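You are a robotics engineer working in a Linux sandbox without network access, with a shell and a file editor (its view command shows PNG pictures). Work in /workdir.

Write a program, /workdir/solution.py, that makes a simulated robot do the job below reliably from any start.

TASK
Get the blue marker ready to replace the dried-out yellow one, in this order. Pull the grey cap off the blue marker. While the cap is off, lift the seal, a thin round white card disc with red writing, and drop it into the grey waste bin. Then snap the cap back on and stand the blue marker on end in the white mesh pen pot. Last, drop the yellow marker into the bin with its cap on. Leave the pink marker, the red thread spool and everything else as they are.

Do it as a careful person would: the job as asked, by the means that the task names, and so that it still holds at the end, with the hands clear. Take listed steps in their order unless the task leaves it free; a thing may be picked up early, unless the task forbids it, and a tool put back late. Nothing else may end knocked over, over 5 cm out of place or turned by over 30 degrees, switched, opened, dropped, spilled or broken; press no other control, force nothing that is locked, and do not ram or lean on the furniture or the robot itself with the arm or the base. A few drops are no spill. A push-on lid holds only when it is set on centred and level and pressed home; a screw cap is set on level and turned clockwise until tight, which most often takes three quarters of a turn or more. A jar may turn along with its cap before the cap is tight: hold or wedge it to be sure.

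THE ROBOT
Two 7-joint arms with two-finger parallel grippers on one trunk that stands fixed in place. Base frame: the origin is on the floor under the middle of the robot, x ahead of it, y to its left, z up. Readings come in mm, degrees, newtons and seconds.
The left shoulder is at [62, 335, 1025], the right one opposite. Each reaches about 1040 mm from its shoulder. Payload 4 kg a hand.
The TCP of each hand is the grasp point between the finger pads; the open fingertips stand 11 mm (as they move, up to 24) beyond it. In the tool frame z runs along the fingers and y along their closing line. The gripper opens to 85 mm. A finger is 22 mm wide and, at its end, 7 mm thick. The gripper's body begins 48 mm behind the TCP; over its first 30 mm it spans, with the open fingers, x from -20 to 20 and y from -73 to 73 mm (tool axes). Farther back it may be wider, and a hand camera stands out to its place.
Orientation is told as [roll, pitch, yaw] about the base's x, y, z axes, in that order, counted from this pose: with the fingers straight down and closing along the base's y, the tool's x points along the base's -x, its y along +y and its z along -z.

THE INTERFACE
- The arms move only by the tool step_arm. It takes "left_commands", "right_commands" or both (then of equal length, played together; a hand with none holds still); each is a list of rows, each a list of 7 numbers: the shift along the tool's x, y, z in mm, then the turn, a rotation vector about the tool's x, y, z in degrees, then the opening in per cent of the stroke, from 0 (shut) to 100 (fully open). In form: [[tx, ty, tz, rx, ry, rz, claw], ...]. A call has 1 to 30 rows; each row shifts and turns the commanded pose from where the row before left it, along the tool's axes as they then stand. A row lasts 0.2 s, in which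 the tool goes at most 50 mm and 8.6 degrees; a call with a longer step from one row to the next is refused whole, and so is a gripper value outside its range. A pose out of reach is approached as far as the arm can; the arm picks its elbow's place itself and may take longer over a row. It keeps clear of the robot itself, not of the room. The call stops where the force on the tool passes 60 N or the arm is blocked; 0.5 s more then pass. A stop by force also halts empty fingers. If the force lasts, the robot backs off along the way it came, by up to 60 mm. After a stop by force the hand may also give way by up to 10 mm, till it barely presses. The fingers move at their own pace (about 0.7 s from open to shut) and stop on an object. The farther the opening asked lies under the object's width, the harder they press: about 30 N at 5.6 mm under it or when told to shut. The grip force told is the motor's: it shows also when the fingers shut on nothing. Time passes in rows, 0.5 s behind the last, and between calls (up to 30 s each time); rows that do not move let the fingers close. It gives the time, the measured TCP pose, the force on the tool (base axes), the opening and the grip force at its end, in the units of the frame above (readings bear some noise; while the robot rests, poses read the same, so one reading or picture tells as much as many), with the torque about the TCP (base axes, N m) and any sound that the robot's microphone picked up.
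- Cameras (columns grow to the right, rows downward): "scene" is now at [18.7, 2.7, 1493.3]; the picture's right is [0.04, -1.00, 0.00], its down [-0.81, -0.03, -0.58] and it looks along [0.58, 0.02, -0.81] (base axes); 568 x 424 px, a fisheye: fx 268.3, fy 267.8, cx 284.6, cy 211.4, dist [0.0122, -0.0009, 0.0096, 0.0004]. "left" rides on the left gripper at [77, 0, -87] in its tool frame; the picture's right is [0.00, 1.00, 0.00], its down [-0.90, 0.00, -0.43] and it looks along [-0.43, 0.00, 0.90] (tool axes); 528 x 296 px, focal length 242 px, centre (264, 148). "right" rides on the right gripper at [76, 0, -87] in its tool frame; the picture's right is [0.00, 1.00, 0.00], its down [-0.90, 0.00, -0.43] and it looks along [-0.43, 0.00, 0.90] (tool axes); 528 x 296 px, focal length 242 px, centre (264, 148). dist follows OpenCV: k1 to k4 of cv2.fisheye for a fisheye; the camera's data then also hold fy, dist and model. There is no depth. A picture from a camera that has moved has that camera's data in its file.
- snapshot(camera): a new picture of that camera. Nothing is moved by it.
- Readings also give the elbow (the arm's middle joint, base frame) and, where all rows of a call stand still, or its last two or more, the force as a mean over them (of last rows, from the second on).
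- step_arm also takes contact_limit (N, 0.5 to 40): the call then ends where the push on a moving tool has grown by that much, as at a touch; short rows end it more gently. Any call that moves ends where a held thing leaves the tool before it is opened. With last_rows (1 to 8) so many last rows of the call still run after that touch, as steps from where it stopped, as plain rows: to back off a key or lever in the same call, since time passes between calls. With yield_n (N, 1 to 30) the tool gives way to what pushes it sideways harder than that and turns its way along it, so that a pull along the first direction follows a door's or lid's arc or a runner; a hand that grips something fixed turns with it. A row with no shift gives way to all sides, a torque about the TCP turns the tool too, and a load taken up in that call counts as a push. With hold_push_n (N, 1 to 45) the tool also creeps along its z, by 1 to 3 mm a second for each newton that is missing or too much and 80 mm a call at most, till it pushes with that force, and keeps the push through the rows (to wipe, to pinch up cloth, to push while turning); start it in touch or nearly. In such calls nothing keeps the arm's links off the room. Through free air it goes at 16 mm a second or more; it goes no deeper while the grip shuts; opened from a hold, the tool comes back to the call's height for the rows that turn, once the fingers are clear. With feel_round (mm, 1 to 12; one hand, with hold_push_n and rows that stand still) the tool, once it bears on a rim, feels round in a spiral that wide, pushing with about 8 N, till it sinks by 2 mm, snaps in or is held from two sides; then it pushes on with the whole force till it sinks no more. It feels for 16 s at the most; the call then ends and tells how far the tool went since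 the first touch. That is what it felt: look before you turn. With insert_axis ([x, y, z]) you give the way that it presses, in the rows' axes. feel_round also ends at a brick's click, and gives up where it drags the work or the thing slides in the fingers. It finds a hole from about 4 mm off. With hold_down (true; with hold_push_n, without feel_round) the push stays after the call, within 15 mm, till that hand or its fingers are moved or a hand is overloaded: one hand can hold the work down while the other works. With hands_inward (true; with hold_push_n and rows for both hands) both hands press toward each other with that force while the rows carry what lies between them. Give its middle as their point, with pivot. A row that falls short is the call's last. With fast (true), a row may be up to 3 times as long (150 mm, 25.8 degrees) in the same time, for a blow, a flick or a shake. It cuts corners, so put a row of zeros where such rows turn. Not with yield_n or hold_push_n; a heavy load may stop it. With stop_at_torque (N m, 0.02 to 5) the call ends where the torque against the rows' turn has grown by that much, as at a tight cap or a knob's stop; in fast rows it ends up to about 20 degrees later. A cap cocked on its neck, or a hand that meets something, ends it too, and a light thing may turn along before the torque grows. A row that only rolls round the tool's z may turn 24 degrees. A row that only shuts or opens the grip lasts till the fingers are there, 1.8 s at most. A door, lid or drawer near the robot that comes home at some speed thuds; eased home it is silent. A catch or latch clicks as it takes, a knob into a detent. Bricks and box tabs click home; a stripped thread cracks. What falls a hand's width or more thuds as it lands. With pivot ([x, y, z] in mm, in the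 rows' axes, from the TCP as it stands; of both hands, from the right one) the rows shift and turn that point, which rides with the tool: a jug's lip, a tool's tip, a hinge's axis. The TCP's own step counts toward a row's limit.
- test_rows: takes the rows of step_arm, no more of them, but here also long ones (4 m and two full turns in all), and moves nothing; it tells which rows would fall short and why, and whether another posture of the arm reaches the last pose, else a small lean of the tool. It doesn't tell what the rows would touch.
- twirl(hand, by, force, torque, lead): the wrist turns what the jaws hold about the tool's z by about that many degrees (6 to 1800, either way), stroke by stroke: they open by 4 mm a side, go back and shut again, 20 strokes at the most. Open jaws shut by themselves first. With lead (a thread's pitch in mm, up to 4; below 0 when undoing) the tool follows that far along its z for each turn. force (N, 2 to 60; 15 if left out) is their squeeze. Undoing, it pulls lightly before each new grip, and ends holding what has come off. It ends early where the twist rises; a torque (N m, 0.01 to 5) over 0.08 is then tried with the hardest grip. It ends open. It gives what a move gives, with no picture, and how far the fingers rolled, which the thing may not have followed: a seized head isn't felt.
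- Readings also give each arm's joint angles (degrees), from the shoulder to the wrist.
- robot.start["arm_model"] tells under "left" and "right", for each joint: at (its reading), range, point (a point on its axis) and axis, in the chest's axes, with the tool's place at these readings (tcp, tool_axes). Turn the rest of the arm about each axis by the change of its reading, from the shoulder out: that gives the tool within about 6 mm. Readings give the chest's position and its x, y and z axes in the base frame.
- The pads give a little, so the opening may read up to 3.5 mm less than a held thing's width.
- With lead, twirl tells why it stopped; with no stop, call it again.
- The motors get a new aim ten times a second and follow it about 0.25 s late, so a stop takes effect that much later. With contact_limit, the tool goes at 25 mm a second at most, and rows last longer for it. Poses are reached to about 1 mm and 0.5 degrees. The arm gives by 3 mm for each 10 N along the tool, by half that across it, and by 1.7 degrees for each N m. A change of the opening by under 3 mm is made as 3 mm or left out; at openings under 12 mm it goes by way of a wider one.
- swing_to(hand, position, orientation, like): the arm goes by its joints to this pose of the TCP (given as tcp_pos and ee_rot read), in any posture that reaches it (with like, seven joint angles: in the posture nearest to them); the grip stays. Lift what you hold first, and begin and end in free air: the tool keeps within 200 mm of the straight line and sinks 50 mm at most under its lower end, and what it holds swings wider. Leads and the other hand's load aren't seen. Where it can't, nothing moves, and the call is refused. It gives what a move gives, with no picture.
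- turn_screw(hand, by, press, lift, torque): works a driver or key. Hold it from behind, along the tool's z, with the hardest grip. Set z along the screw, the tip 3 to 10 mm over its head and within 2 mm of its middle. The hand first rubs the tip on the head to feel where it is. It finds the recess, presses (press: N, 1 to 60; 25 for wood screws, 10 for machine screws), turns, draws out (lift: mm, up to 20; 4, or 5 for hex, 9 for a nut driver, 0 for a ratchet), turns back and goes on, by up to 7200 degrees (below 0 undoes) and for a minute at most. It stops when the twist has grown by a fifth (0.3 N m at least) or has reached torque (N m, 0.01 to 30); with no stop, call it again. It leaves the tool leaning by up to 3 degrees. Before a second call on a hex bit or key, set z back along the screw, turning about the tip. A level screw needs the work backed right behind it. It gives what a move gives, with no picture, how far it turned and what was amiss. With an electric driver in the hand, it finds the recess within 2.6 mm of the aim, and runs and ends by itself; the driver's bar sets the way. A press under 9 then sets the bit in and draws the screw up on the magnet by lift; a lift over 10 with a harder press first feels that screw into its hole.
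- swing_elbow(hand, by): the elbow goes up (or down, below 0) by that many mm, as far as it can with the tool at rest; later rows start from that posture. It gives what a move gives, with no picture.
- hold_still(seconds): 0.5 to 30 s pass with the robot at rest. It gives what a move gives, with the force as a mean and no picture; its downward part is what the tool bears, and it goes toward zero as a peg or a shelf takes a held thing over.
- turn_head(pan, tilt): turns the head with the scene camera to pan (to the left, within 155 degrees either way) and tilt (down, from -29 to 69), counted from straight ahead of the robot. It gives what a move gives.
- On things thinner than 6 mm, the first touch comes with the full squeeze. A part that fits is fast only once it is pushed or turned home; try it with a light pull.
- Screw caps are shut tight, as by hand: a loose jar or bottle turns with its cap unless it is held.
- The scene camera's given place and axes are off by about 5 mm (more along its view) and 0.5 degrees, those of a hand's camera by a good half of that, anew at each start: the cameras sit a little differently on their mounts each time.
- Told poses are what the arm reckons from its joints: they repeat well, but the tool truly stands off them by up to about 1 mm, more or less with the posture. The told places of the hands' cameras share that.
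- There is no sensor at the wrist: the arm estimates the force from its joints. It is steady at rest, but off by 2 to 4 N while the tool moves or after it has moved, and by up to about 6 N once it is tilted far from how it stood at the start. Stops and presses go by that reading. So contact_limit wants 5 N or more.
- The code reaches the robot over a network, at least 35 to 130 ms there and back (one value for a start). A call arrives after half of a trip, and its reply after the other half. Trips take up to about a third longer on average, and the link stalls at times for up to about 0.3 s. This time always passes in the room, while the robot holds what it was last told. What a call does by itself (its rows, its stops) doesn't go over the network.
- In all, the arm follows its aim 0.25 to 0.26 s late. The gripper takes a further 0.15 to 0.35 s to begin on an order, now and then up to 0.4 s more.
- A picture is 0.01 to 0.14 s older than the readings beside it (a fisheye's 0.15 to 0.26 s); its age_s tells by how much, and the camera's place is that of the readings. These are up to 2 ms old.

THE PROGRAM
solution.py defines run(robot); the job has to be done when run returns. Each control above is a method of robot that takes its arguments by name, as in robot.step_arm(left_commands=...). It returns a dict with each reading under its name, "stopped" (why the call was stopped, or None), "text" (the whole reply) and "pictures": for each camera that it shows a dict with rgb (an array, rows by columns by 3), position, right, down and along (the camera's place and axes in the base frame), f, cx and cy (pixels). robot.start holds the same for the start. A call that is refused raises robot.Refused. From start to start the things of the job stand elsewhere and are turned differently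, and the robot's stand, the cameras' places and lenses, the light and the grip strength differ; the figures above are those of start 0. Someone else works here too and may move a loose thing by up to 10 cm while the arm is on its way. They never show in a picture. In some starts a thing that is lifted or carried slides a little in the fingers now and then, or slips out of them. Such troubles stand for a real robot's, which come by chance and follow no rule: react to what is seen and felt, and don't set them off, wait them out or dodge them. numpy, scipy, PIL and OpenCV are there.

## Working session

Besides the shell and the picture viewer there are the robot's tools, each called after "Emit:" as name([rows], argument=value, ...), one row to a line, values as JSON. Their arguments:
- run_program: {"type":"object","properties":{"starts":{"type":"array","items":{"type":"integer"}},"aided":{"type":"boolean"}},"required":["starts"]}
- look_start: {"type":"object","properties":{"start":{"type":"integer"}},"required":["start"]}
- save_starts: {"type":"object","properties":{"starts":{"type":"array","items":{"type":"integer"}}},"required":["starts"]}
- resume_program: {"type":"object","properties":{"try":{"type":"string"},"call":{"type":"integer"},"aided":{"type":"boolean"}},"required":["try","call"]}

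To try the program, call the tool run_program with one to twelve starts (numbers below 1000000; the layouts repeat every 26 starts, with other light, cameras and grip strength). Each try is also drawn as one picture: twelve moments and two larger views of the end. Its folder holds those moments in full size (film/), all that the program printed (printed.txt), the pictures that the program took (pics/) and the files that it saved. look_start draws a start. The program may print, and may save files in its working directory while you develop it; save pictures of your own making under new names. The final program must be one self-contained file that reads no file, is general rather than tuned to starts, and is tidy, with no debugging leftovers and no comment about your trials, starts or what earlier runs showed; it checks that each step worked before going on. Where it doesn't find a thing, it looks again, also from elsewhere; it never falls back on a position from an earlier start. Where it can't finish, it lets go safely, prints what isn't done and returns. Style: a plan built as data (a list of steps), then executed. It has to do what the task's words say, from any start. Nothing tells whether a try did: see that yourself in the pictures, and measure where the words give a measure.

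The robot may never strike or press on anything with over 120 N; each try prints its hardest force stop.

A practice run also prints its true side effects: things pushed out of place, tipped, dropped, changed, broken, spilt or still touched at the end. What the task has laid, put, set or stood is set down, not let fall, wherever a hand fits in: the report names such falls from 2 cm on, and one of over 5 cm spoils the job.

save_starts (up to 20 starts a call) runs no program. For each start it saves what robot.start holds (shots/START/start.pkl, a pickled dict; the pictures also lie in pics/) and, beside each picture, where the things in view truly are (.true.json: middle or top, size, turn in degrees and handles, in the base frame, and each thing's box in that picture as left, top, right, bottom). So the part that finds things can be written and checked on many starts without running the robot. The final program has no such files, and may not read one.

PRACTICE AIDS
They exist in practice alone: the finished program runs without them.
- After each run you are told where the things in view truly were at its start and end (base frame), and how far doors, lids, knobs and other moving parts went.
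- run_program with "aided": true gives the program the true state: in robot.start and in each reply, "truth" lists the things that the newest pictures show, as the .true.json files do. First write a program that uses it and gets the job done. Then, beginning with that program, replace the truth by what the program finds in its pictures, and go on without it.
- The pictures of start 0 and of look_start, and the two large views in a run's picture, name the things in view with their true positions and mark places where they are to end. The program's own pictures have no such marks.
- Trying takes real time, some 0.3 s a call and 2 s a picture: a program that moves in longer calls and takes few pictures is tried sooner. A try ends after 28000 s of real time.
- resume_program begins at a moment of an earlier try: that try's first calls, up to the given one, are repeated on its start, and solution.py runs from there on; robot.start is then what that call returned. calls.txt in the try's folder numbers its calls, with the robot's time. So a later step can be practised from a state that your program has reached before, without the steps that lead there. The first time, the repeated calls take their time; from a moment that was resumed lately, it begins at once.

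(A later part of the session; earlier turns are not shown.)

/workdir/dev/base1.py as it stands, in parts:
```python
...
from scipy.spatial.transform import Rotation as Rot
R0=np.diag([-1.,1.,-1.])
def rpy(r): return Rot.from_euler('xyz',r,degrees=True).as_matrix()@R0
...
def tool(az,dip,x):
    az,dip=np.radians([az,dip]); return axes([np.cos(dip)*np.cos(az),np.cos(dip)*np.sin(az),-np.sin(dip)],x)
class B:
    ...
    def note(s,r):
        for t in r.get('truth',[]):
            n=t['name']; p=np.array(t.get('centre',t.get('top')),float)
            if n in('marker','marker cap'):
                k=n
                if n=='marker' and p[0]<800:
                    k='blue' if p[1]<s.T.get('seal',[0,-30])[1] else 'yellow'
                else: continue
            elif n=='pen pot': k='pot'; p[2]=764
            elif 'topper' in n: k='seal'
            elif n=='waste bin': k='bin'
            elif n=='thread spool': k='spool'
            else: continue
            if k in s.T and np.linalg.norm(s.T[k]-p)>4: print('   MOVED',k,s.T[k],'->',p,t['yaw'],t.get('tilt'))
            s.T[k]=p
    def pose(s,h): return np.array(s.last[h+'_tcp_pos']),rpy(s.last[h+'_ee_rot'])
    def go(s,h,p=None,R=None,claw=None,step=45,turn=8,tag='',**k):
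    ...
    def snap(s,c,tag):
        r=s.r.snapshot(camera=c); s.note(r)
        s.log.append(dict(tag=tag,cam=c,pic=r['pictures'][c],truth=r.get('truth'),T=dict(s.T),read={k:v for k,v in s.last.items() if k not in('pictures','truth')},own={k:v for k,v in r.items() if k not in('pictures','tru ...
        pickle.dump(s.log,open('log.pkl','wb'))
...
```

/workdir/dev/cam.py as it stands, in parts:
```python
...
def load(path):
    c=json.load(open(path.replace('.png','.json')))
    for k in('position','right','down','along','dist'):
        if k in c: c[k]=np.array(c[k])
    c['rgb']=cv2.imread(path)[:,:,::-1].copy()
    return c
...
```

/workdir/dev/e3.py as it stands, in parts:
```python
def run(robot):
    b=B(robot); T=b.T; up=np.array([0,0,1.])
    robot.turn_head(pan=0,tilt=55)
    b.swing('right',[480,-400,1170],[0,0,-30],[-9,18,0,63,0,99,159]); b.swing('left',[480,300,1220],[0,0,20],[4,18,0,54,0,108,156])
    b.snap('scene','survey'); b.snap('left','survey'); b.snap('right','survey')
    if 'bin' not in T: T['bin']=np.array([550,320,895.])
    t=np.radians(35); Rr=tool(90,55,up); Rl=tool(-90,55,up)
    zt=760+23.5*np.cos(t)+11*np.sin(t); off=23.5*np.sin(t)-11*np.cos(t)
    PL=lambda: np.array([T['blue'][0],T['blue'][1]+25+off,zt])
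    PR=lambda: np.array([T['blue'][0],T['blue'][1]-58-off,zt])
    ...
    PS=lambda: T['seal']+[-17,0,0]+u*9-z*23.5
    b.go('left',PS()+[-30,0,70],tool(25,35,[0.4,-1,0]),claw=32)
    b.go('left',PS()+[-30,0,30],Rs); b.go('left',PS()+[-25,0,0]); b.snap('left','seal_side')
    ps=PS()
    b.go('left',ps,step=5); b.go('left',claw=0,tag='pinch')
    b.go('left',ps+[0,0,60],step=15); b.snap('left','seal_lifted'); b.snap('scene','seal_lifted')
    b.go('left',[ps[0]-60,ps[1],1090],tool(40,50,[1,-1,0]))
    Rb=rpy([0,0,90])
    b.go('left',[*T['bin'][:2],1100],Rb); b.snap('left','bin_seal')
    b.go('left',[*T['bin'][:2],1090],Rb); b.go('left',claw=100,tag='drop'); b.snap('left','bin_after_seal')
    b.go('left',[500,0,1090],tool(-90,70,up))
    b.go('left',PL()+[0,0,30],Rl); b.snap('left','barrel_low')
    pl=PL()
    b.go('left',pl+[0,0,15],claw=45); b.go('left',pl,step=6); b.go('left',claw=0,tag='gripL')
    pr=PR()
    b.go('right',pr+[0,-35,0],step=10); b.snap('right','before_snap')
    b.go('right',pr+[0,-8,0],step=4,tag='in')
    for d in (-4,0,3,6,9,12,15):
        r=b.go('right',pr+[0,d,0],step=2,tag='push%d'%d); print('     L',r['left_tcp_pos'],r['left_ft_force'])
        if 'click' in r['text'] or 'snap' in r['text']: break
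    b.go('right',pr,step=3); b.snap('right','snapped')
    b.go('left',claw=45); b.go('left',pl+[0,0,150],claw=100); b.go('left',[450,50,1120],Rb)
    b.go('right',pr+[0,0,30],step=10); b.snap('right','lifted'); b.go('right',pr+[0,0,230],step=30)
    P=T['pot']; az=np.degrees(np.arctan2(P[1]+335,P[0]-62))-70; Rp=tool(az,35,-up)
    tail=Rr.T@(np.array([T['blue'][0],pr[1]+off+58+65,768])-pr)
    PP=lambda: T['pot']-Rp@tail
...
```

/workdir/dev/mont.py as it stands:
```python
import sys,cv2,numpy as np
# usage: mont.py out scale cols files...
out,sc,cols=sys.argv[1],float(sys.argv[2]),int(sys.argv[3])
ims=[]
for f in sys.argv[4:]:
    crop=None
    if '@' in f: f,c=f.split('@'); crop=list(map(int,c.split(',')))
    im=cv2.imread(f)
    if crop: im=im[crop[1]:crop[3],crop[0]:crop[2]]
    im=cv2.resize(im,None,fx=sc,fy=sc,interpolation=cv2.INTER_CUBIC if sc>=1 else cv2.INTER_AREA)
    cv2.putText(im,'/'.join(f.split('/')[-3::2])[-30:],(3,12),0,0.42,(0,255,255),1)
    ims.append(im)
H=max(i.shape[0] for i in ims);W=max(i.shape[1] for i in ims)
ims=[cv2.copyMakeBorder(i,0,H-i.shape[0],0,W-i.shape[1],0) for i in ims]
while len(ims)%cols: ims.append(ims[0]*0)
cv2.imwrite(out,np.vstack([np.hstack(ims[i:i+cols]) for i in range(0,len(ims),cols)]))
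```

View /workdir/pics/a.png

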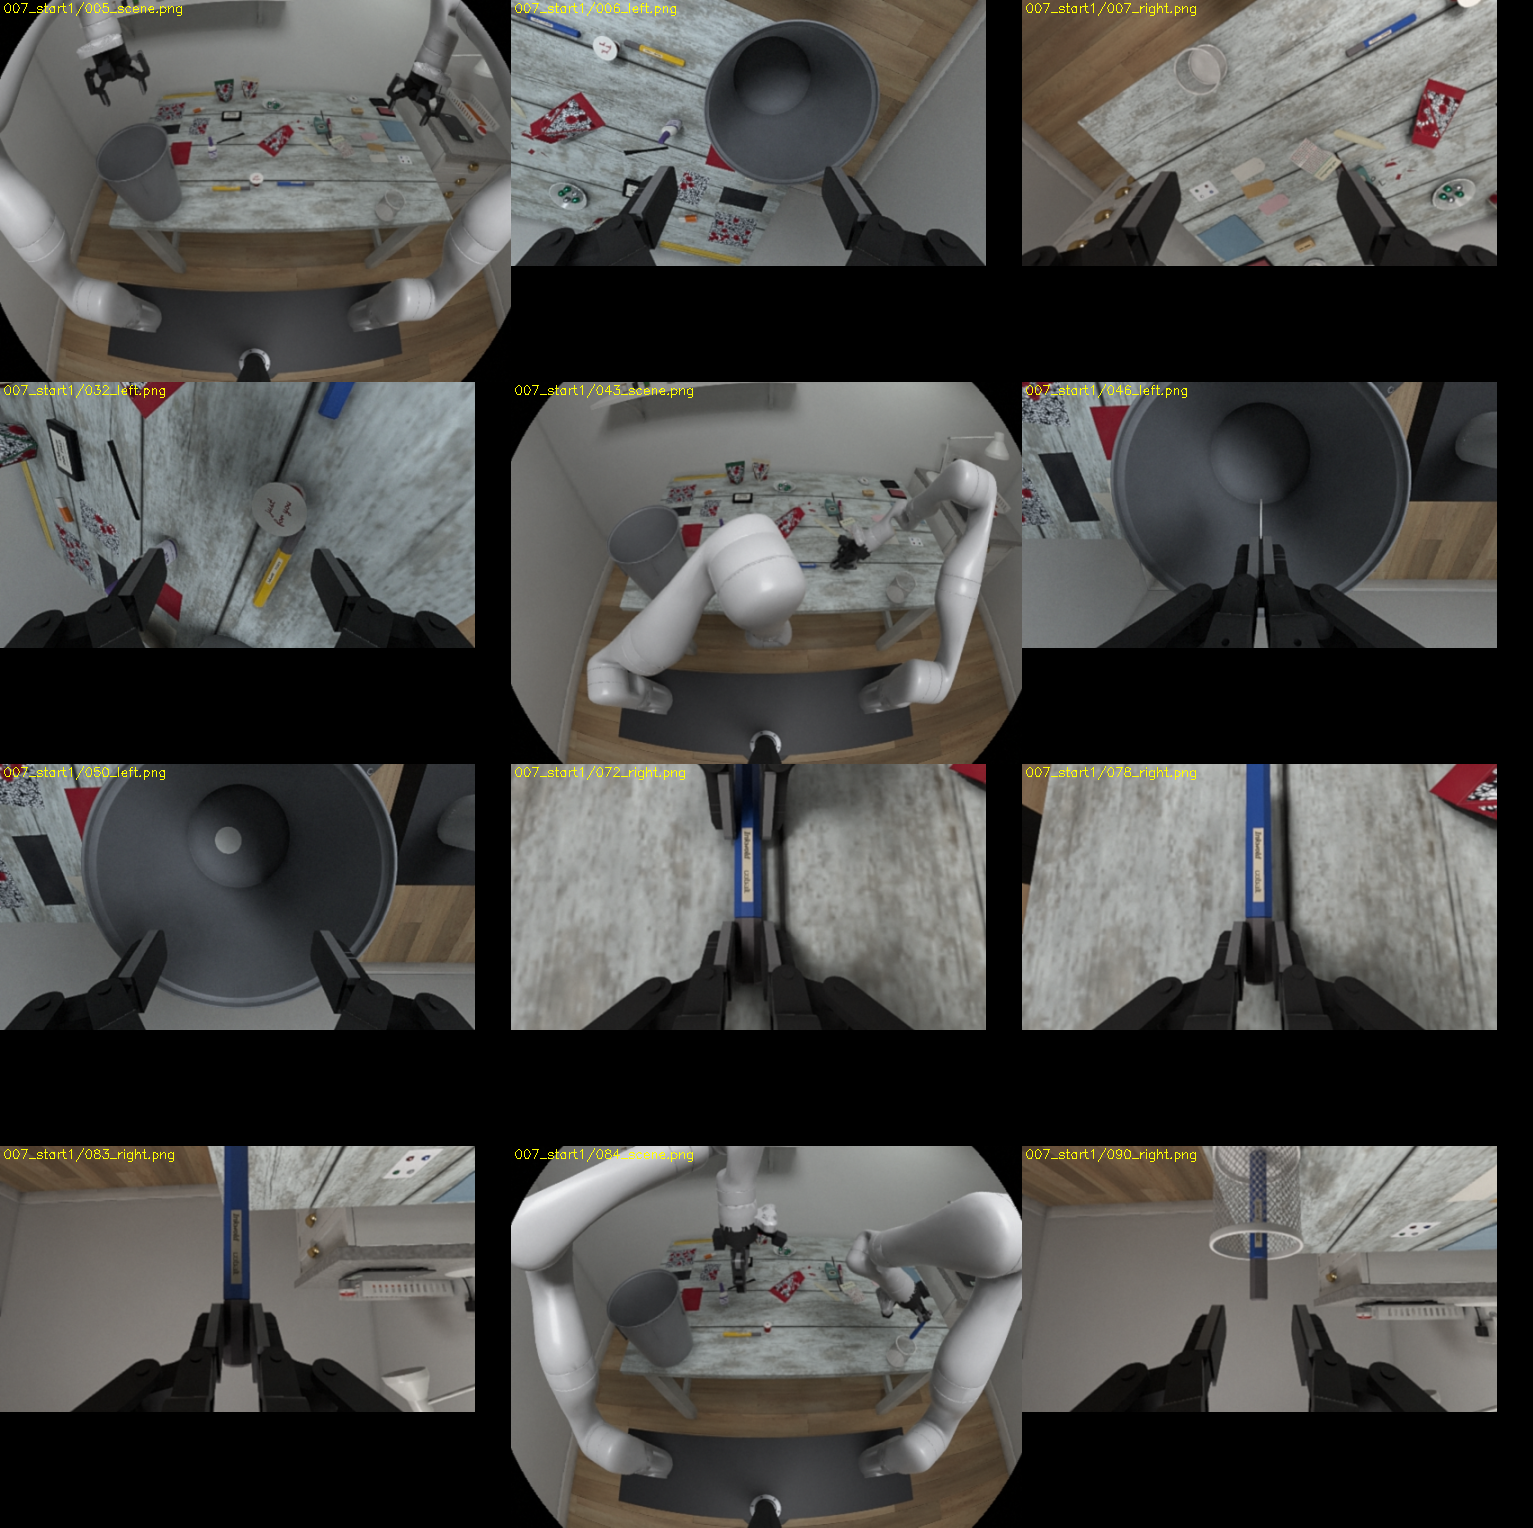

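```bash
cd /workdir; python3 - <<'E'
s=open('dev/base1.py').read()
s=s.replace("p[1]<s.T.get('seal',[0,-30])[1]","p[1]<s.T.get('spool',s.T.get('seal',[0,-30]))[1]")
s=s.replace("R0=np.diag","""def print(*a):
    with open('log.txt','a') as f: f.write(' '.join(map(str,a))+'\\n')
R0=np.diag""")
open('dev/base1.py','w').write(s)
s=open('dev/e3.py').read()
s=s.replace("for d in (-4,0,3,6,9,12,15):","for d in (0,9,14,18,22,26):").replace("b=B(robot);","open('log.txt','w').close(); b=B(robot);")
s=s.replace("b.go('left',[*T['bin'][:2],1100],Rb); b.snap('left','bin_seal')","b.go('left',[*T['bin'][:2],1100],Rb); b.snap('left','bin_seal')")
open('dev/e3.py','w').write(s)
E
cat dev/base1.py dev/e3.py > solution.py
```

```text
(no output)
```

Emit:
run_program(starts=[4,5,6,7,8,9,10,11], aided=true)

```text
start 4: the program ran to its end; ended at 114 s after 87 calls; force stops 0; side effects: none; picture: runs/008_start4/film.png
truly, at the start (base frame, mm): marker middle [650.0, -202.0, 768.0], turned -90.0 degrees; round greeting topper middle [650.0, -60.0, 803.0], turned -90.0 degrees; pen pot top [505.0, -462.0, 764.0], turned -9.0 degrees; marker middle [630.0, 38.0, 768.0], turned -90.0 degrees; waste bin middle [567.0, 264.0, 895.0], turned 92.0 degrees
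truly, at the end (base frame, mm): marker middle [505.0, -462.0, 829.0], turned 93.0 degrees; round greeting topper middle [588.0, 263.0, 764.0], turned -92.0 degrees; bin top [567.0, 264.0, 764.0], turned 92.0 degrees; pen pot top [505.0, -462.0, 764.0], turned -9.0 degrees; marker middle [565.0, 259.0, 772.0], turned 176.0 degrees; marker cap middle [505.0, -462.0, 886.0], turned 94.0 degrees; waste bin middle [567.0, 264.0, 895.0], turned 92.0 degrees; pen pot middle [505.0, -462.0, 809.0], turned -9.0 degrees; marker cap middle [565.0, 201.0, 772.0], turned 176.0 degrees
truly, parts that move: gift box lip turns from 0 (shut) to 36 (open) degrees: -0 at the start, -0 to -0 on the way, -0 at the end; tapered flap turns from 90 (shut) to -2 (open) degrees: -2 at the start, -2 to -2 on the way, -2 at the end; gift box side turns from 0 (shut) to 10 (open) degrees: 0 at the start, 0 to 0 on the way, 0 at the end; square flap turns from 90 (shut) to 6 (open) degrees: 6 at the start, 6 to 6 on the way, 6 at the end; rhinestone pack end turns from -30 (shut) to 30 (open) degrees: 16.5 at the start, 16.5 to 16.5 on the way, 16.5 at the end; gift box lip turns from 0 (shut) to 36 (open) degrees: -0 at the start, -0 to -0 on the way, -0 at the end; gift box lip turns from 0 (shut) to 36 (open) degrees: -0 at the start, -0 to -0 on the way, -0 at the end; card blank front turns from 0 (shut) to 150 (open) degrees: 30 at the start, 30 to 30 on the way, 30 at the end

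start 5: the program ran to its end; ended at 117 s after 87 calls; force stops 0; side effects: none; picture: runs/008_start5/film.png
truly, at the start (base frame, mm): marker middle [550.0, -152.0, 768.0], turned -90.0 degrees; round greeting topper middle [550.0, -10.0, 803.0], turned -90.0 degrees; pen pot top [466.0, -568.0, 764.0], turned -17.0 degrees; marker middle [530.0, 88.0, 768.0], turned -90.0 degrees; waste bin middle [485.0, 383.0, 895.0], turned -107.0 degrees
truly, at the end (base frame, mm): marker middle [466.0, -568.0, 829.0], turned 79.0 degrees; round greeting topper middle [504.0, 383.0, 764.0], turned -90.0 degrees; bin top [485.0, 383.0, 764.0], turned -107.0 degrees; pen pot top [466.0, -568.0, 764.0], turned -17.0 degrees; marker middle [486.0, 380.0, 772.0], turned -171.0 degrees; marker cap middle [466.0, -568.0, 886.0], turned 80.0 degrees; waste bin middle [485.0, 383.0, 895.0], turned -107.0 degrees; pen pot middle [466.0, -568.0, 809.0], turned -17.0 degrees; thread spool middle [550.0, -10.0, 781.0], turned -90.0 degrees; marker cap middle [484.0, 323.0, 772.0], turned -171.0 degrees; glue bottle middle [690.0, 165.0, 816.0], turned -70.0 degrees
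truly, parts that move: gift box lip turns from 0 (shut) to 36 (open) degrees: -0 at the start, -0 to -0 on the way, -0 at the end; gift box lip turns from 0 (shut) to 36 (open) degrees: -0 at the start, -0 to -0 on the way, -0 at the end; tapered flap turns from 90 (shut) to -2 (open) degrees: -2 at the start, -2 to -2 on the way, -2 at the end; gift box side turns from 0 (shut) to 10 (open) degrees: 0 at the start, 0 to 0 on the way, 0 at the end; square flap turns from 90 (shut) to 6 (open) degrees: 6 at the start, 6 to 6 on the way, 6 at the end; rhinestone pack end turns from -30 (shut) to 30 (open) degrees: 16.5 at the start, 16.5 to 16.5 on the way, 16.5 at the end; gift box lip turns from 0 (shut) to 36 (open) degrees: -0 at the start, -0 to -0 on the way, -0 at the end; card blank front turns from 0 (shut) to 150 (open) degrees: 30 at the start, 30 to 30 on the way, 30 at the end

start 6: the program ran to its end; ended at 111 s after 87 calls; force stops 0; side effects: none; picture: runs/008_start6/film.png
truly, at the start (base frame, mm): marker middle [650.0, -202.0, 768.0], turned -90.0 degrees; round greeting topper middle [650.0, -60.0, 803.0], turned -90.0 degrees; pen pot top [588.0, -550.0, 764.0], turned -170.0 degrees; marker middle [630.0, 38.0, 768.0], turned -90.0 degrees
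truly, at the end (base frame, mm): marker middle [588.0, -550.0, 829.0], turned 88.0 degrees; round greeting topper middle [623.0, 284.0, 764.0], turned -91.0 degrees; bin top [602.0, 283.0, 764.0], turned 172.0 degrees; pen pot top [588.0, -550.0, 764.0], turned -170.0 degrees; marker middle [601.0, 291.0, 772.0], turned -171.0 degrees; marker cap middle [588.0, -550.0, 886.0], turned 88.0 degrees; waste bin middle [602.0, 283.0, 895.0], turned 172.0 degrees; pen pot middle [588.0, -550.0, 809.0], turned -170.0 degrees; marker cap middle [601.0, 234.0, 772.0], turned -170.0 degrees
truly, parts that move: gift box lip turns from 0 (shut) to 36 (open) degrees: -0 at the start, -0 to -0 on the way, -0 at the end; tapered flap turns from 90 (shut) to -2 (open) degrees: -2 at the start, -2 to -2 on the way, -2 at the end; gift box side turns from 0 (shut) to 10 (open) degrees: 0 at the start, 0 to 0 on the way, 0 at the end; square flap turns from 90 (shut) to 6 (open) degrees: 6 at the start, 6 to 6 on the way, 6 at the end; rhinestone pack end turns from -30 (shut) to 30 (open) degrees: 16.5 at the start, 16.5 to 16.5 on the way, 16.5 at the end; gift box lip turns from 0 (shut) to 36 (open) degrees: -0 at the start, -0 to -0 on the way, -0 at the end; gift box lip turns from 0 (shut) to 36 (open) degrees: -0 at the start, -0 to -0 on the way, -0 at the end

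start 7: the program ran to its end; ended at 112 s after 87 calls; force stops 0; side effects: none; picture: runs/008_start7/film.png
truly, at the start (base frame, mm): marker middle [650.0, -202.0, 768.0], turned -90.0 degrees; round greeting topper middle [650.0, -60.0, 803.0], turned -90.0 degrees; pen pot top [721.0, -440.0, 764.0], turned 158.0 degrees; marker middle [630.0, 38.0, 768.0], turned -90.0 degrees
truly, at the end (base frame, mm): marker middle [721.0, -441.0, 829.0], turned 101.0 degrees; round greeting topper middle [600.0, 332.0, 764.0], turned -91.0 degrees; bin top [620.0, 330.0, 764.0], turned 174.0 degrees; pen pot top [721.0, -440.0, 764.0], turned 158.0 degrees; marker middle [615.0, 335.0, 772.0], turned 8.0 degrees; marker cap middle [721.0, -441.0, 886.0], turned 101.0 degrees; waste bin middle [620.0, 330.0, 895.0], turned 174.0 degrees; pen pot middle [721.0, -440.0, 809.0], turned 158.0 degrees; marker cap middle [613.0, 278.0, 772.0], turned -10.0 degrees
truly, parts that move: gift box lip turns from 0 (shut) to 36 (open) degrees: -0 at the start, -0 to -0 on the way, -0 at the end; tapered flap turns from 90 (shut) to -2 (open) degrees: -2 at the start, -2 to -2 on the way, -2 at the end; gift box side turns from 0 (shut) to 10 (open) degrees: 0 at the start, 0 to 0 on the way, 0 at the end; square flap turns from 90 (shut) to 6 (open) degrees: 6 at the start, 6 to 6 on the way, 6 at the end; rhinestone pack end turns from -30 (shut) to 30 (open) degrees: 16.5 at the start, 16.5 to 16.5 on the way, 16.5 at the end; gift box lip turns from 0 (shut) to 36 (open) degrees: -0 at the start, -0 to -0 on the way, -0 at the end; gift box lip turns from 0 (shut) to 36 (open) degrees: -0 at the start, -0 to -0 on the way, -0 at the end

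start 8: the program ran to its end; ended at 114 s after 90 calls; force stops 0; side effects: none; picture: runs/008_start8/film.png
truly, at the start (base frame, mm): marker middle [650.0, -102.0, 768.0], turned -90.0 degrees; round greeting topper middle [650.0, 40.0, 803.0], turned -90.0 degrees; pen pot top [638.0, -393.0, 764.0], turned -16.0 degrees; marker middle [630.0, 138.0, 768.0], turned -90.0 degrees
truly, at the end (base frame, mm): marker middle [653.0, -81.0, 768.0], turned -91.0 degrees; round greeting topper middle [601.0, 367.0, 774.0], turned -88.0 degrees; bin top [617.0, 363.0, 764.0], turned -7.0 degrees; marker middle [617.0, 370.0, 772.0], turned -132.0 degrees; pen pot middle [638.0, -393.0, 809.0], turned -16.0 degrees; waste bin middle [617.0, 363.0, 895.0], turned -7.0 degrees; marker cap middle [626.0, -397.0, 772.0], turned 114.0 degrees; thread spool middle [650.0, 40.0, 781.0], turned -90.0 degrees; marker cap middle [617.0, 313.0, 772.0], turned -93.0 degrees
truly, parts that move: gift box lip turns from 0 (shut) to 36 (open) degrees: -0 at the start, -0 to -0 on the way, -0 at the end; tapered flap turns from 90 (shut) to -2 (open) degrees: -2 at the start, -2 to -2 on the way, -2 at the end; gift box side turns from 0 (shut) to 10 (open) degrees: 0 at the start, 0 to 0 on the way, 0 at the end; square flap turns from 90 (shut) to 6 (open) degrees: 6 at the start, 6 to 6 on the way, 6 at the end; rhinestone pack end turns from -30 (shut) to 30 (open) degrees: 16.5 at the start, 16.5 to 16.5 on the way, 16.5 at the end; gift box lip turns from 0 (shut) to 36 (open) degrees: -0 at the start, -0 to -0 on the way, -0 at the end; gift box lip turns from 0 (shut) to 36 (open) degrees: -0 at the start, -0 to -0 on the way, -0 at the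 end

start 9: the program ran to its end; ended at 113 s after 87 calls; force stops 0; side effects: none; picture: runs/008_start9/film.png
truly, at the start (base frame, mm): marker middle [600.0, -202.0, 768.0], turned -90.0 degrees; round greeting topper middle [600.0, -60.0, 803.0], turned -90.0 degrees; pen pot top [618.0, -430.0, 764.0], turned -127.0 degrees; marker middle [580.0, 38.0, 768.0], turned -90.0 degrees
truly, at the end (base frame, mm): marker middle [620.0, -470.0, 829.0], turned 96.0 degrees; round greeting topper middle [499.0, 358.0, 764.0], turned -90.0 degrees; bin top [526.0, 358.0, 764.0], turned 11.0 degrees; pen pot top [620.0, -469.0, 764.0], turned -125.0 degrees; marker middle [558.0, 357.0, 772.0], turned -7.0 degrees; marker cap middle [620.0, -470.0, 886.0], turned 97.0 degrees; waste bin middle [526.0, 358.0, 895.0], turned 11.0 degrees; pen pot middle [620.0, -469.0, 809.0], turned -125.0 degrees; marker cap middle [551.0, 300.0, 772.0], turned -7.0 degrees; thread spool middle [600.0, -60.0, 781.0], turned -90.0 degrees
truly, parts that move: gift box lip turns from 0 (shut) to 36 (open) degrees: -0 at the start, -0 to -0 on the way, -0 at the end; tapered flap turns from 90 (shut) to -2 (open) degrees: -2 at the start, -2 to -2 on the way, -2 at the end; gift box side turns from 0 (shut) to 10 (open) degrees: 0 at the start, 0 to 0 on the way, 0 at the end; square flap turns from 90 (shut) to 6 (open) degrees: 6 at the start, 6 to 6 on the way, 6 at the end; rhinestone pack end turns from -30 (shut) to 30 (open) degrees: 16.5 at the start, 16.5 to 16.5 on the way, 16.5 at the end; gift box lip turns from 0 (shut) to 36 (open) degrees: -0 at the start, -0 to -0 on the way, -0 at the end; gift box lip turns from 0 (shut) to 36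 (open) degrees: -0 at the start, -0 to -0 on the way, -0 at the end; card blank front turns from 0 (shut) to 150 (open) degrees: 30 at the start, 30 to 30 on the way, 30 at the end

start 10: the program ran to its end; ended at 109 s after 87 calls; force stops 0; side effects: topper on the floor; picture: runs/008_start10/film.png
truly, at the start (base frame, mm): marker middle [600.0, -202.0, 768.0], turned -90.0 degrees; round greeting topper middle [600.0, -60.0, 803.0], turned -90.0 degrees; pen pot top [506.0, -520.0, 764.0], turned 114.0 degrees; marker middle [580.0, 38.0, 768.0], turned -90.0 degrees; waste bin middle [552.0, 284.0, 895.0], turned 90.0 degrees
truly, at the end (base frame, mm): marker middle [601.0, -209.0, 768.0], turned -67.0 degrees; bin top [541.0, 317.0, 764.0], turned 81.0 degrees; marker middle [545.0, 305.0, 772.0], turned -90.0 degrees; waste bin middle [541.0, 317.0, 895.0], turned 81.0 degrees; pen pot middle [506.0, -520.0, 809.0], turned 114.0 degrees; marker cap middle [544.0, 247.0, 772.0], turned -91.0 degrees; marker cap middle [596.0, -266.0, 768.0], turned -171.0 degrees; thread spool middle [600.0, -60.0, 781.0], turned -90.0 degrees
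truly, parts that move: gift box lip turns from 0 (shut) to 36 (open) degrees: -0 at the start, -0 to -0 on the way, -0 at the end; tapered flap turns from 90 (shut) to -2 (open) degrees: -2 at the start, -2 to -2 on the way, -2 at the end; gift box side turns from 0 (shut) to 10 (open) degrees: 0 at the start, 0 to 0 on the way, 0 at the end; square flap turns from 90 (shut) to 6 (open) degrees: 6 at the start, 6 to 6 on the way, 6 at the end; rhinestone pack end turns from -30 (shut) to 30 (open) degrees: 16.5 at the start, 16.5 to 16.5 on the way, 16.5 at the end; gift box lip turns from 0 (shut) to 36 (open) degrees: -0 at the start, -0 to -0 on the way, -0 at the end; card blank front turns from 0 (shut) to 150 (open) degrees: 30 at the start, 30 to 30 on the way, 30 at the end

start 11: the program ran to its end; ended at 111 s after 87 calls; force stops 0; side effects: none; picture: runs/008_start11/film.png
truly, at the start (base frame, mm): marker middle [550.0, -152.0, 768.0], turned -90.0 degrees; round greeting topper middle [550.0, -10.0, 803.0], turned -90.0 degrees; pen pot top [622.0, -380.0, 764.0], turned 112.0 degrees; marker middle [530.0, 88.0, 768.0], turned -90.0 degrees; waste bin middle [467.0, 322.0, 895.0], turned 173.0 degrees
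truly, at the end (base frame, mm): marker middle [622.0, -380.0, 829.0], turned 105.0 degrees; round greeting topper middle [445.0, 322.0, 764.0], turned -91.0 degrees; bin top [467.0, 322.0, 764.0], turned 173.0 degrees; pen pot top [622.0, -380.0, 764.0], turned 112.0 degrees; marker middle [464.0, 330.0, 772.0], turned 2.0 degrees; marker cap middle [622.0, -380.0, 886.0], turned 105.0 degrees; waste bin middle [467.0, 322.0, 895.0], turned 173.0 degrees; pen pot middle [622.0, -380.0, 809.0], turned 112.0 degrees; marker cap middle [458.0, 273.0, 772.0], turned 0.0 degrees; thread spool middle [550.0, -10.0, 781.0], turned -90.0 degrees; glue bottle middle [690.0, 165.0, 816.0], turned -70.0 degrees
truly, parts that move: gift box lip turns from 0 (shut) to 36 (open) degrees: -0 at the start, -0 to -0 on the way, -0 at the end; gift box lip turns from 0 (shut) to 36 (open) degrees: -0 at the start, -0 to -0 on the way, -0 at the end; tapered flap turns from 90 (shut) to -2 (open) degrees: -2 at the start, -2 to -2 on the way, -2 at the end; gift box side turns from 0 (shut) to 10 (open) degrees: 0 at the start, 0 to 0 on the way, 0 at the end; square flap turns from 90 (shut) to 6 (open) degrees: 6 at the start, 6 to 6 on the way, 6 at the end; rhinestone pack end turns from -30 (shut) to 30 (open) degrees: 16.5 at the start, 16.5 to 16.5 on the way, 16.5 at the end; gift box lip turns from 0 (shut) to 36 (open) degrees: -0 at the start, -0 to -0 on the way, -0 at the end; card blank front turns from 0 (shut) to 150 (open) degrees: 30 at the start, 30 to 30 on the way, 30 at the end
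```

```bash
cd /workdir; for s in 4 5 6 7 8 9 10 11; do echo "== $s"; grep -n "MOVED\|stopped\|reach\|thud\|left the\|slip" runs/008_start$s/log.txt | grep -v "^[0-9]*:down\|:drop" | sed 's/  */ /g' | cut -c1-330 | grep -v "MOVED seal.* 86[0-9]\.\]\|MOVED seal.*10[56][0-9]\.\]\|MOVED yellow.*10[67][0-9]\.\]\|829"; done; echo; sed 's/  */ /g' runs/008_start8/log.txt | cut -c1-150 | sed -n '33,58p'
```

```text
== 4
50: MOVED blue [ 650. -201. 768.] -> [ 650. -202. 798.] 37.0 90
54: MOVED blue [ 650. -202. 798.] -> [ 505. -463. 960.] 93.0 0
== 5
50: MOVED blue [ 549. -151. 768.] -> [ 549. -153. 797.] -5.0 90
54: MOVED blue [ 549. -153. 797.] -> [ 466. -569. 959.] 79.0 0
== 6
50: MOVED blue [ 650. -201. 768.] -> [ 650. -201. 797.] 40.0 90
54: MOVED blue [ 650. -201. 797.] -> [ 588. -550. 960.] 88.0 0
== 7
50: MOVED blue [ 650. -202. 768.] -> [ 650. -202. 798.] 39.0 90
54: MOVED blue [ 650. -202. 798.] -> [ 721. -439. 959.] 101.0 0
== 8
52: MOVED blue [ 652. -102. 768.] -> [654. -96. 768.] 21.0 90
57: MOVED blue [654. -96. 768.] -> [652. -87. 782.] 89.0 77
61: MOVED blue [652. -87. 782.] -> [653. -81. 768.] -91.0 90
64:release r 90.4 [ 632.7 -376.2 885.5] e [-0. -0.5 0.8] 0.1 F [-2.8, -0.1, 3.0] w 38.9 0.0 q [37 54 28 85 40 57 60] ['heard: thud']
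77: MOVED seal [593. 363. 764.] -> [602. 367. 775.] -88.0 156
== 9
16: MOVED pot [ 618. -430. 764.] -> [ 620. -469. 764.] -125.0 0
51: MOVED blue [ 601. -201. 768.] -> [ 601. -201. 798.] 32.0 90
55: MOVED blue [ 601. -201. 798.] -> [ 620. -469. 961.] 96.0 0
== 10
27: l 47.8 [ 552. 284. 1100.] e [-0.8 -0.5 0.9] 0.2 F [1.5, 0.0, -1.6] w 0.0 25.3 q [-15 29 -38 63 18 92 72] stopped in row 8 (left hand): the held thing left the tool; the commanded pose is now the measured one ['heard: thud', 'stopped in row 8 (left hand): the held thing left the tool; the commanded pose is now the measured on
28: MOVED bin [552. 284. 895.] -> [541. 317. 895.] 81.0 0
49: MOVED blue [ 601. -200. 768.] -> [ 601. -200. 798.] 48.0 90
50: r 76.5 [ 601. -263.5 1015.6] e [ -0.4 -0.6 -98.2] 0.1 F [-1.7, 1.7, -3.2] w 0.0 26.9 q [-13 42 -2 79 -36 70 117] stopped in row 4 (right hand): the held thing left the tool; the commanded pose is now the measured one ['stopped in row 4 (right hand): the held thing left the tool; the commanded pose is now the measured one']
53: MOVED blue [ 601. -200. 798.] -> [ 601. -209. 768.] -67.0 90
== 11
50: MOVED blue [ 552. -151. 768.] -> [ 551. -151. 798.] 44.0 90
54: MOVED blue [ 551. -151. 798.] -> [ 622. -380. 959.] 105.0 0

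 l 55.4 [651. -72.5 815.6] e [0.1 0.2 0.5] 0.2 F [1.3, -1.2, 0.8] w 85.3 0.1 q [ 15 61 -13 61 -29 49 87] 
 l 56.9 [651. -72.5 800.6] e [0.5 0.1 0.7] 0.2 F [1.4, 0.7, -0.8] w 38.9 0.0 q [ 15 62 -13 61 -29 48 88] 
 l 58.0 [651. -72.5 785.6] e [ 0.4 -0.2 0.7] 0.2 F [1.7, -1.2, 0.3] w 38.9 0.0 q [ 15 64 -14 61 -29 47 88] 
gripL l 59.4 [651. -72.5 785.6] e [ 0.4 -0.2 0.8] 0.2 F [1.8, -1.3, 0.4] w 15.7 24.1 q [ 15 64 -14 61 -29 47 88] 
 r 60.4 [ 651. -199.5 785.6] e [-0.3 -0.8 0.5] 0.2 F [-3.0, -2.0, 3.9] w 15.1 23.4 q [ -6 58 -4 73 -38 58 118] 
in r 62.4 [ 651. -172.5 785.6] e [-0.1 -1.3 0.6] 0.2 F [-3.4, -3.8, 2.5] w 15.1 23.6 q [ -4 58 -4 74 -39 56 116] 
push0 r 63.8 [ 651. -164.5 785.6] e [ 0.9 -6.1 0.8] 0.7 F [-3.5, -7.7, 2.7] w 15.1 24.0 q [ -4 58 -4 74 -38 56 115] 
 L [652.5, -69.0, 786.5] [1.0, 4.9, 2.0]
push9 r 65.4 [ 651. -155.5 785.6] e [ 2.5 -10. 0.7] 1.0 F [-2.3, -12.8, 3.2] w 15.1 23.6 q [ -3 58 -4 74 -38 55 115] 
 L [654.3, -64.6, 786.4] [0.5, 9.8, 1.9]
push14 r 66.6 [ 651. -150.5 785.6] e [ 2.6 -13.1 0.8] 1.4 F [-1.8, -15.2, 3.2] w 15.1 24.2 q [ -3 58 -4 74 -38 55 114] 
 L [654.7, -62.6, 786.5] [-0.4, 13.7, 2.8]
push18 r 67.5 [ 651. -146.5 785.6] e [ 3.7 -15. 0.8] 1.4 F [-2.4, -16.9, 3.6] w 15.1 23.7 q [ -2 58 -4 74 -38 55 114] 
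 L [655.3, -60.7, 786.4] [0.1, 14.9, 2.4]
push22 r 68.6 [ 651. -142.5 785.6] e [ 3.9 -17.1 1.1] 1.8 F [-2.2, -18.9, 3.3] w 15.7 23.8 q [ -2 58 -4 74 -38 55 114] 
 L [655.7, -59.1, 786.5] [-0.2, 16.6, 3.6]
push26 r 69.6 [ 651. -138.5 785.6] e [ 4.3 -19. 0.8] 2.0 F [-1.5, -20.9, 3.3] w 15.7 23.0 q [ -2 58 -4 74 -38 54 113] 
 L [656.1, -57.4, 786.6] [-0.5, 17.6, 3.9]
 r 72.0 [ 651. -164.5 785.6] e [ 0.7 -4. 0.6] 0.5 F [-2.4, -3.4, 2.7] w 15.7 23.7 q [ -4 58 -5 74 -38 56 115] 
 MOVED blue [ 652. -102. 768.] -> [654. -96. 768.] 21.0 90
 l 73.4 [651. -72.5 785.6] e [ 0.9 -0.1 0.7] 0.3 F [1.1, -0.3, 0.9] w 38.9 0.1 q [ 15 64 -14 61 -29 47 88] 
 l 75.5 [651. -72.5 935.6] e [0.8 0.1 0. ] 0.1 F [0.9, -1.3, 1.2] w 85.3 0.0 q [ 17 53 -10 55 -28 62 79] 
 l 77.5 [ 450. 50. 1120.] e [ 0.9 1.2 -0.4] 0.3 F [1.0, -0.2, -1.1] w 85.3 0.1 q [36 23 0 64 0 93 55] 
 r 78.7 [ 651. -164.5 815.6] e [-0.4 -0.5 0.3] 0.1 F [-2.3, 0.2, -2.3] w 15.7 23.6 q [ -3 55 -4 73 -38 59 114] 
 MOVED blue [654. -96. 768.] -> [652. -87. 782.] 89.0 77
 r 80.9 [ 651. -164.5 1015.6] e [-0.6 -1.1 1. ] 0.1 F [-1.4, 1.6, -0.4] w 15.7 23.9 q [ -2 42 -2 60 -34 80 98] 
```

```bash
cd /workdir; cat > dev/lg.py <<'E'
import pickle,sys,cv2,numpy as np
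def get(run,tag,cam=None):
    return [l for l in pickle.load(open(f'/workdir/runs/{run}/log.pkl','rb')) if l['tag']==tag and cam in(None,l['cam'])]
def sheet(ims,cols,out='/workdir/pics/a.png',sc=1):
    ims=[cv2.resize(i,None,fx=sc,fy=sc,interpolation=cv2.INTER_CUBIC if sc>=1 else cv2.INTER_AREA) for i in ims]
    H=max(i.shape[0] for i in ims);W=max(i.shape[1] for i in ims)
    ims=[cv2.copyMakeBorder(i,0,H-i.shape[0],0,W-i.shape[1],0) for i in ims]
    while len(ims)%cols: ims.append(ims[0]*0)
    cv2.imwrite(out,np.vstack([np.hstack(ims[i:i+cols]) for i in range(0,len(ims),cols)])[:,:,::-1])
E
cd dev; python3 - <<'E'
from lg import *
ims=[get('008_start8',t)[0]['pic']['rgb'][:,164:364] for t in('pulled','before_snap','snapped')]+[get('008_start9',t)[0]['pic']['rgb'][:,164:364] for t in('pulled','before_snap')]
sheet(ims,5,sc=1.5)
for t in('cap_low','pulled','barrel_low','before_snap','snapped'):
    print(t,[(x['name'],x['centre'],x['yaw'],x['tilt'],x['foot_top_z']) for x in get('008_start8',t)[0]['truth'] if 'marker' in x['name'] and x['centre'][1]<0 and x['centre'][0]<700])
E
sed 's/  */ /g' ../runs/008_start8/log.txt | cut -c1-150 | sed -n '6,18p';  sed 's/  */ /g' ../runs/008_start10/log.txt | cut -c1-170 | sed -n '22,28p'
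```

```text
cap_low [('marker', [651.0, -102.0, 768.0], 0.0, 90, [760.0, 776.0]), ('marker cap', [650.0, -159.0, 768.0], -4.0, 90, [760.0, 776.0])]
pulled [('marker', [651.0, -102.0, 768.0], 8.0, 90, [760.0, 776.0]), ('marker cap', [651.0, -214.0, 768.0], -26.0, 90, [760.0, 776.0])]
barrel_low [('marker', [651.0, -102.0, 768.0], -90.0, 90, [760.0, 776.0]), ('marker cap', [650.0, -215.0, 768.0], -11.0, 90, [760.0, 776.0])]
before_snap [('marker', [652.0, -102.0, 768.0], -4.0, 90, [760.0, 776.0]), ('marker cap', [650.0, -195.0, 768.0], 30.0, 90, [760.0, 776.0])]
snapped [('marker', [654.0, -96.0, 768.0], 21.0, 90, [760.0, 776.0]), ('marker cap', [651.0, -164.0, 768.0], 58.0, 90, [760.0, 776.0])]
 l 13.2 [650. -72.5 800.6] e [-0.2 0.2 0.1] 0.2 F [1.3, -0.3, 1.3] w 38.1 0.0 q [ 16 62 -11 62 -31 48 90] 
 l 14.4 [650. -72.5 785.6] e [ 0. 0. -0.5] 0.2 F [2.1, -0.3, -0.3] w 38.1 0.0 q [ 16 63 -12 62 -31 47 90] 
gripL l 15.7 [650. -72.5 785.6] e [-0.2 0.1 0. ] 0.2 F [3.0, 0.2, 1.6] w 15.7 23.7 q [ 16 63 -12 62 -31 47 90] 
 r 18.3 [ 650. -164.5 935.6] e [-0.4 -0.4 -1. ] 0.3 F [-1.5, 2.1, 1.3] w 85.3 0.1 q [ -2 46 -2 68 -36 71 105] 
 r 19.6 [ 650. -164.5 825.6] e [ 0. 0.3 -0.4] 0.3 F [-1.5, 0.4, 0.4] w 85.3 0.0 q [ -3 54 -3 73 -38 60 113] 
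 r 21.1 [ 651. -164.5 800.6] e [ 0.4 -0.1 -0.4] 0.1 F [-1.2, 2.5, -0.2] w 38.9 0.1 q [ -3 57 -4 74 -39 57 115] 
 r 22.3 [ 651. -164.5 785.6] e [-0.2 -0. 0. ] 0.1 F [-1.9, 2.2, 0.8] w 38.9 0.1 q [ -3 58 -4 74 -39 56 116] 
gripR r 23.4 [ 651. -164.5 785.6] e [-0.1 0.4 0.5] 0.0 F [-1.4, 2.6, 2.4] w 15.1 23.9 q [ -4 58 -4 74 -39 56 116] 
pull r 25.4 [ 651. -184.5 785.6] e [-0.3 0.5 0.7] 0.1 F [-2.5, 5.2, 3.5] w 15.1 23.4 q [ -5 58 -4 74 -38 57 117] ['heard: pop']
 r 26.8 [ 651. -219.5 785.6] e [-0.1 0.4 0.5] 0.0 F [-1.7, 4.5, 3.5] w 15.1 23.6 q [ -9 58 -4 73 -37 59 119] 
 l 28.3 [650. -72.5 785.6] e [-0.4 0.3 0. ] 0.3 F [2.8, -0.4, 0.3] w 38.9 0.1 q [ 16 63 -12 62 -31 47 90] 
 l 29.9 [650. -72.5 905.6] e [ 0. -0.1 0.6] 0.3 F [0.9, -0.3, -0.1] w 85.3 0.1 q [ 16 54 -10 58 -29 58 82] 
 l 32.1 [640.6 36.6 890.3] e [0.4 0.3 0.4] 0.2 F [0.9, 1.3, 0.1] w 85.3 0.0 q [56 47 34 79 1 41 36] 
 l 40.6 [562.9 -60. 818.1] e [ 0.9 0.1 -0. ] 0.2 F [-1.1, 3.2, -1.5] w 27.2 0.1 q [ 66 64 6 105 113 64 -81] 
pinch l 42.0 [562.9 -60. 818.1] e [ 0.9 0.2 -0. ] 0.2 F [-1.2, 3.2, -1.5] w 0.3 25.6 q [ 66 64 6 105 113 64 -81] 
 l 43.3 [562.9 -60. 878.1] e [0.2 0.3 0.2] 0.2 F [-0.6, 3.1, -2.0] w 0.3 25.5 q [ 66 55 7 107 111 62 -75] 
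 MOVED seal [600. -60. 803.] -> [601. -60. 867.] -90.0 17
 l 45.5 [ 502.9 -60. 1090. ] e [-0.3 -0.2 -0.6] 0.2 F [-1.0, -0.1, -1.0] w 0.3 25.1 q [ 58 42 -8 50 44 97 -15] 
 l 47.8 [ 552. 284. 1100.] e [-0.8 -0.5 0.9] 0.2 F [1.5, 0.0, -1.6] w 0.0 25.3 q [-15 29 -38 63 18 92 72] stopped in row 8 (left hand): the held thing left the tool; the 
 MOVED bin [552. 284. 895.] -> [541. 317. 895.] 81.0 0
```

View /workdir/pics/a.png

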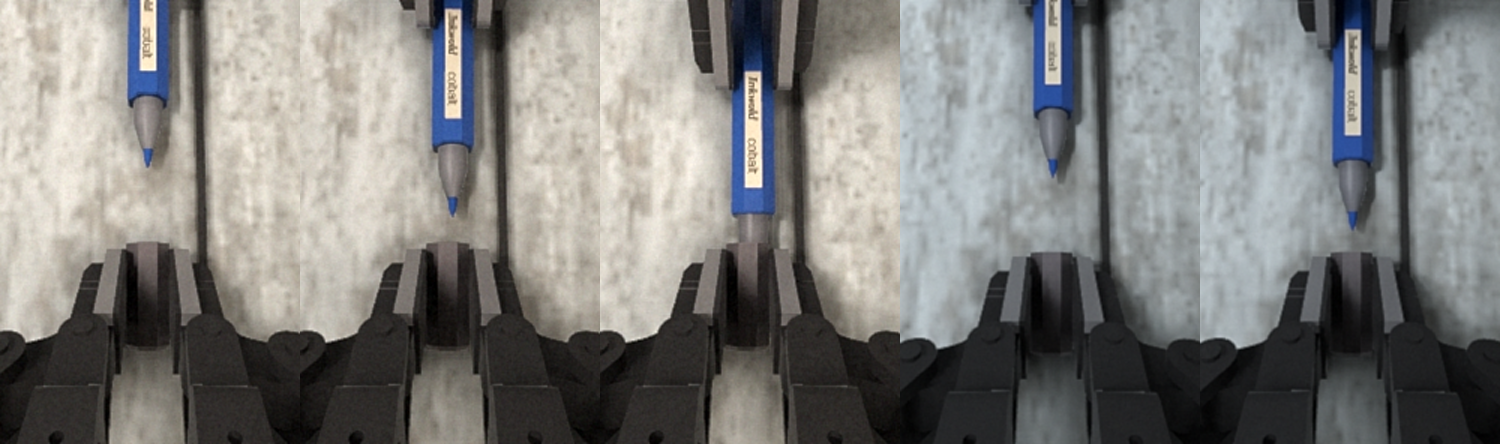

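```bash
cd /workdir/dev; python3 - <<'E'
from lg import *
for l in pickle.load(open('/workdir/runs/008_start10/log.pkl','rb')):
    print(l['tag'],l['cam'],l['own']['clock'] if 'clock' in l['own'] else '',[(x['name'][:6],x.get('centre',x.get('top')),x['yaw']) for x in l['truth'] if x['name'] in('waste bin','bin','round greeting topper')])
print([ (k,v) for k,v in get('008_start10','bin_seal')[0]['read'].items() if k in('stopped',)], get('008_start10','bin_seal')[0]['own'].keys())
E
ls ../runs/008_start10/film; python3 mont.py ../pics/a.png 0.8 3 $(ls ../runs/008_start10/film/*.png | sed -n '4,9p')
```

```text
survey scene  [('round ', [600.0, -60.0, 803.0], -90.0), ('waste ', [552.0, 284.0, 895.0], 90.0)]
survey left  [('round ', [600.0, -60.0, 803.0], -90.0), ('bin', [552.0, 284.0, 764.0], 90.0), ('waste ', [552.0, 284.0, 895.0], 90.0)]
survey right  [('round ', [600.0, -60.0, 803.0], -90.0), ('bin', [552.0, 284.0, 764.0], 90.0), ('waste ', [552.0, 284.0, 895.0], 90.0)]
blue_high left  [('round ', [600.0, -60.0, 803.0], -90.0)]
blue_low left  [('round ', [600.0, -60.0, 803.0], -90.0)]
cap_low right  [('round ', [600.0, -60.0, 803.0], -90.0)]
pulled right  [('round ', [600.0, -60.0, 803.0], -90.0)]
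seal_top left  [('round ', [600.0, -60.0, 803.0], -90.0)]
seal_side left  [('round ', [600.0, -60.0, 803.0], -90.0)]
seal_lifted left  [('round ', [601.0, -60.0, 867.0], -90.0)]
seal_lifted scene  [('round ', [601.0, -60.0, 867.0], -90.0)]
bin_seal left  [('bin', [541.0, 317.0, 764.0], 81.0), ('waste ', [541.0, 317.0, 895.0], 81.0)]
bin_after_seal left  [('bin', [541.0, 317.0, 764.0], 81.0), ('waste ', [541.0, 317.0, 895.0], 81.0)]
barrel_low left  []
before_snap right  []
snapped right  []
lifted right  [('waste ', [541.0, 317.0, 895.0], 81.0)]
above_pot right  [('waste ', [541.0, 317.0, 895.0], 81.0)]
above_pot scene  [('waste ', [541.0, 317.0, 895.0], 81.0)]
pot_after right  [('waste ', [541.0, 317.0, 895.0], 81.0)]
yellow_high left  [('waste ', [541.0, 317.0, 895.0], 81.0)]
yellow_low left  [('waste ', [541.0, 317.0, 895.0], 81.0)]
bin_yellow left  [('waste ', [541.0, 317.0, 895.0], 81.0)]
bin_after_yellow left  [('bin', [541.0, 317.0, 764.0], 81.0), ('waste ', [541.0, 317.0, 895.0], 81.0)]
end scene  [('bin', [541.0, 317.0, 764.0], 81.0), ('waste ', [541.0, 317.0, 895.0], 81.0)]
[('stopped', 'stopped in row 8 (left hand): the held thing left the tool; the commanded pose is now the measured one')] dict_keys(['stopped', 'text', 'taken'])
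00_0s.png
01_6s.png
02_18s.png
03_30s.png
04_43s.png
05_49s.png
06_61s.png
07_74s.png
08_81s.png
09_92s.png
10_104s.png
11_109s.png
```

View /workdir/pics/a.png

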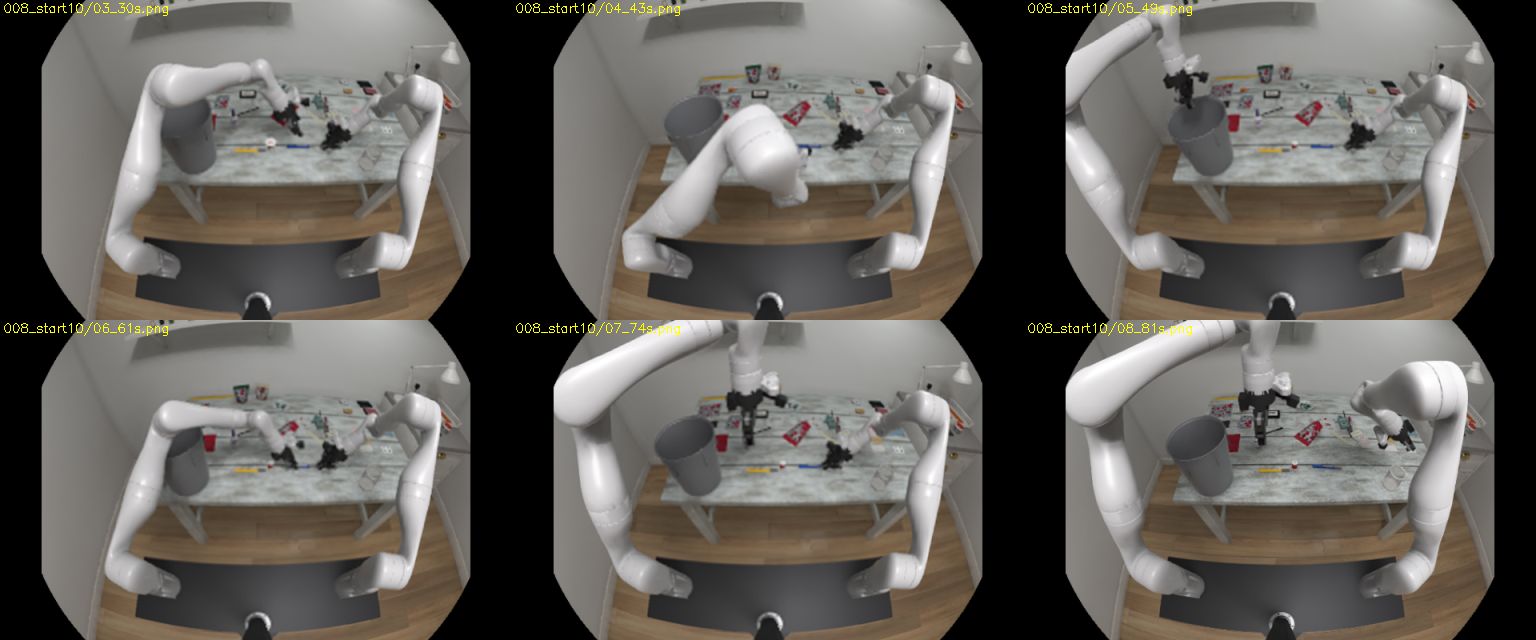

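```bash
cd /workdir; sed -n '36,48p' runs/008_start10/calls.txt; cat > dev/e4.py <<'E'
import builtins
def run(robot):
    global print
    print=builtins.print
    b=B(robot); b.claw={'left':0,'right':0}
    p=b.pose('left')[0]
    b.go('left',[p[0]-60,p[1],1130],tool(40,50,[1,-1,0]))
    b.go('left',[552,284,1140],rpy([0,0,90]))
    r=robot.snapshot(camera='left'); print([(x['name'],x.get('centre')) for x in r['truth'] if 'bin' in x['name'] or 'topper' in x['name']])
E
cat dev/base1.py dev/e4.py > solution.py
```

```text
36 43.4 s snapshot
37 45.5 s step_arm
38 47.8 s step_arm
39 47.9 s snapshot
40 48.6 s step_arm
41 50.2 s step_arm
42 50.2 s snapshot
43 53.1 s step_arm
44 55.3 s step_arm
45 55.3 s snapshot
46 57.5 s step_arm
47 58.6 s step_arm
48 59.8 s step_arm
```

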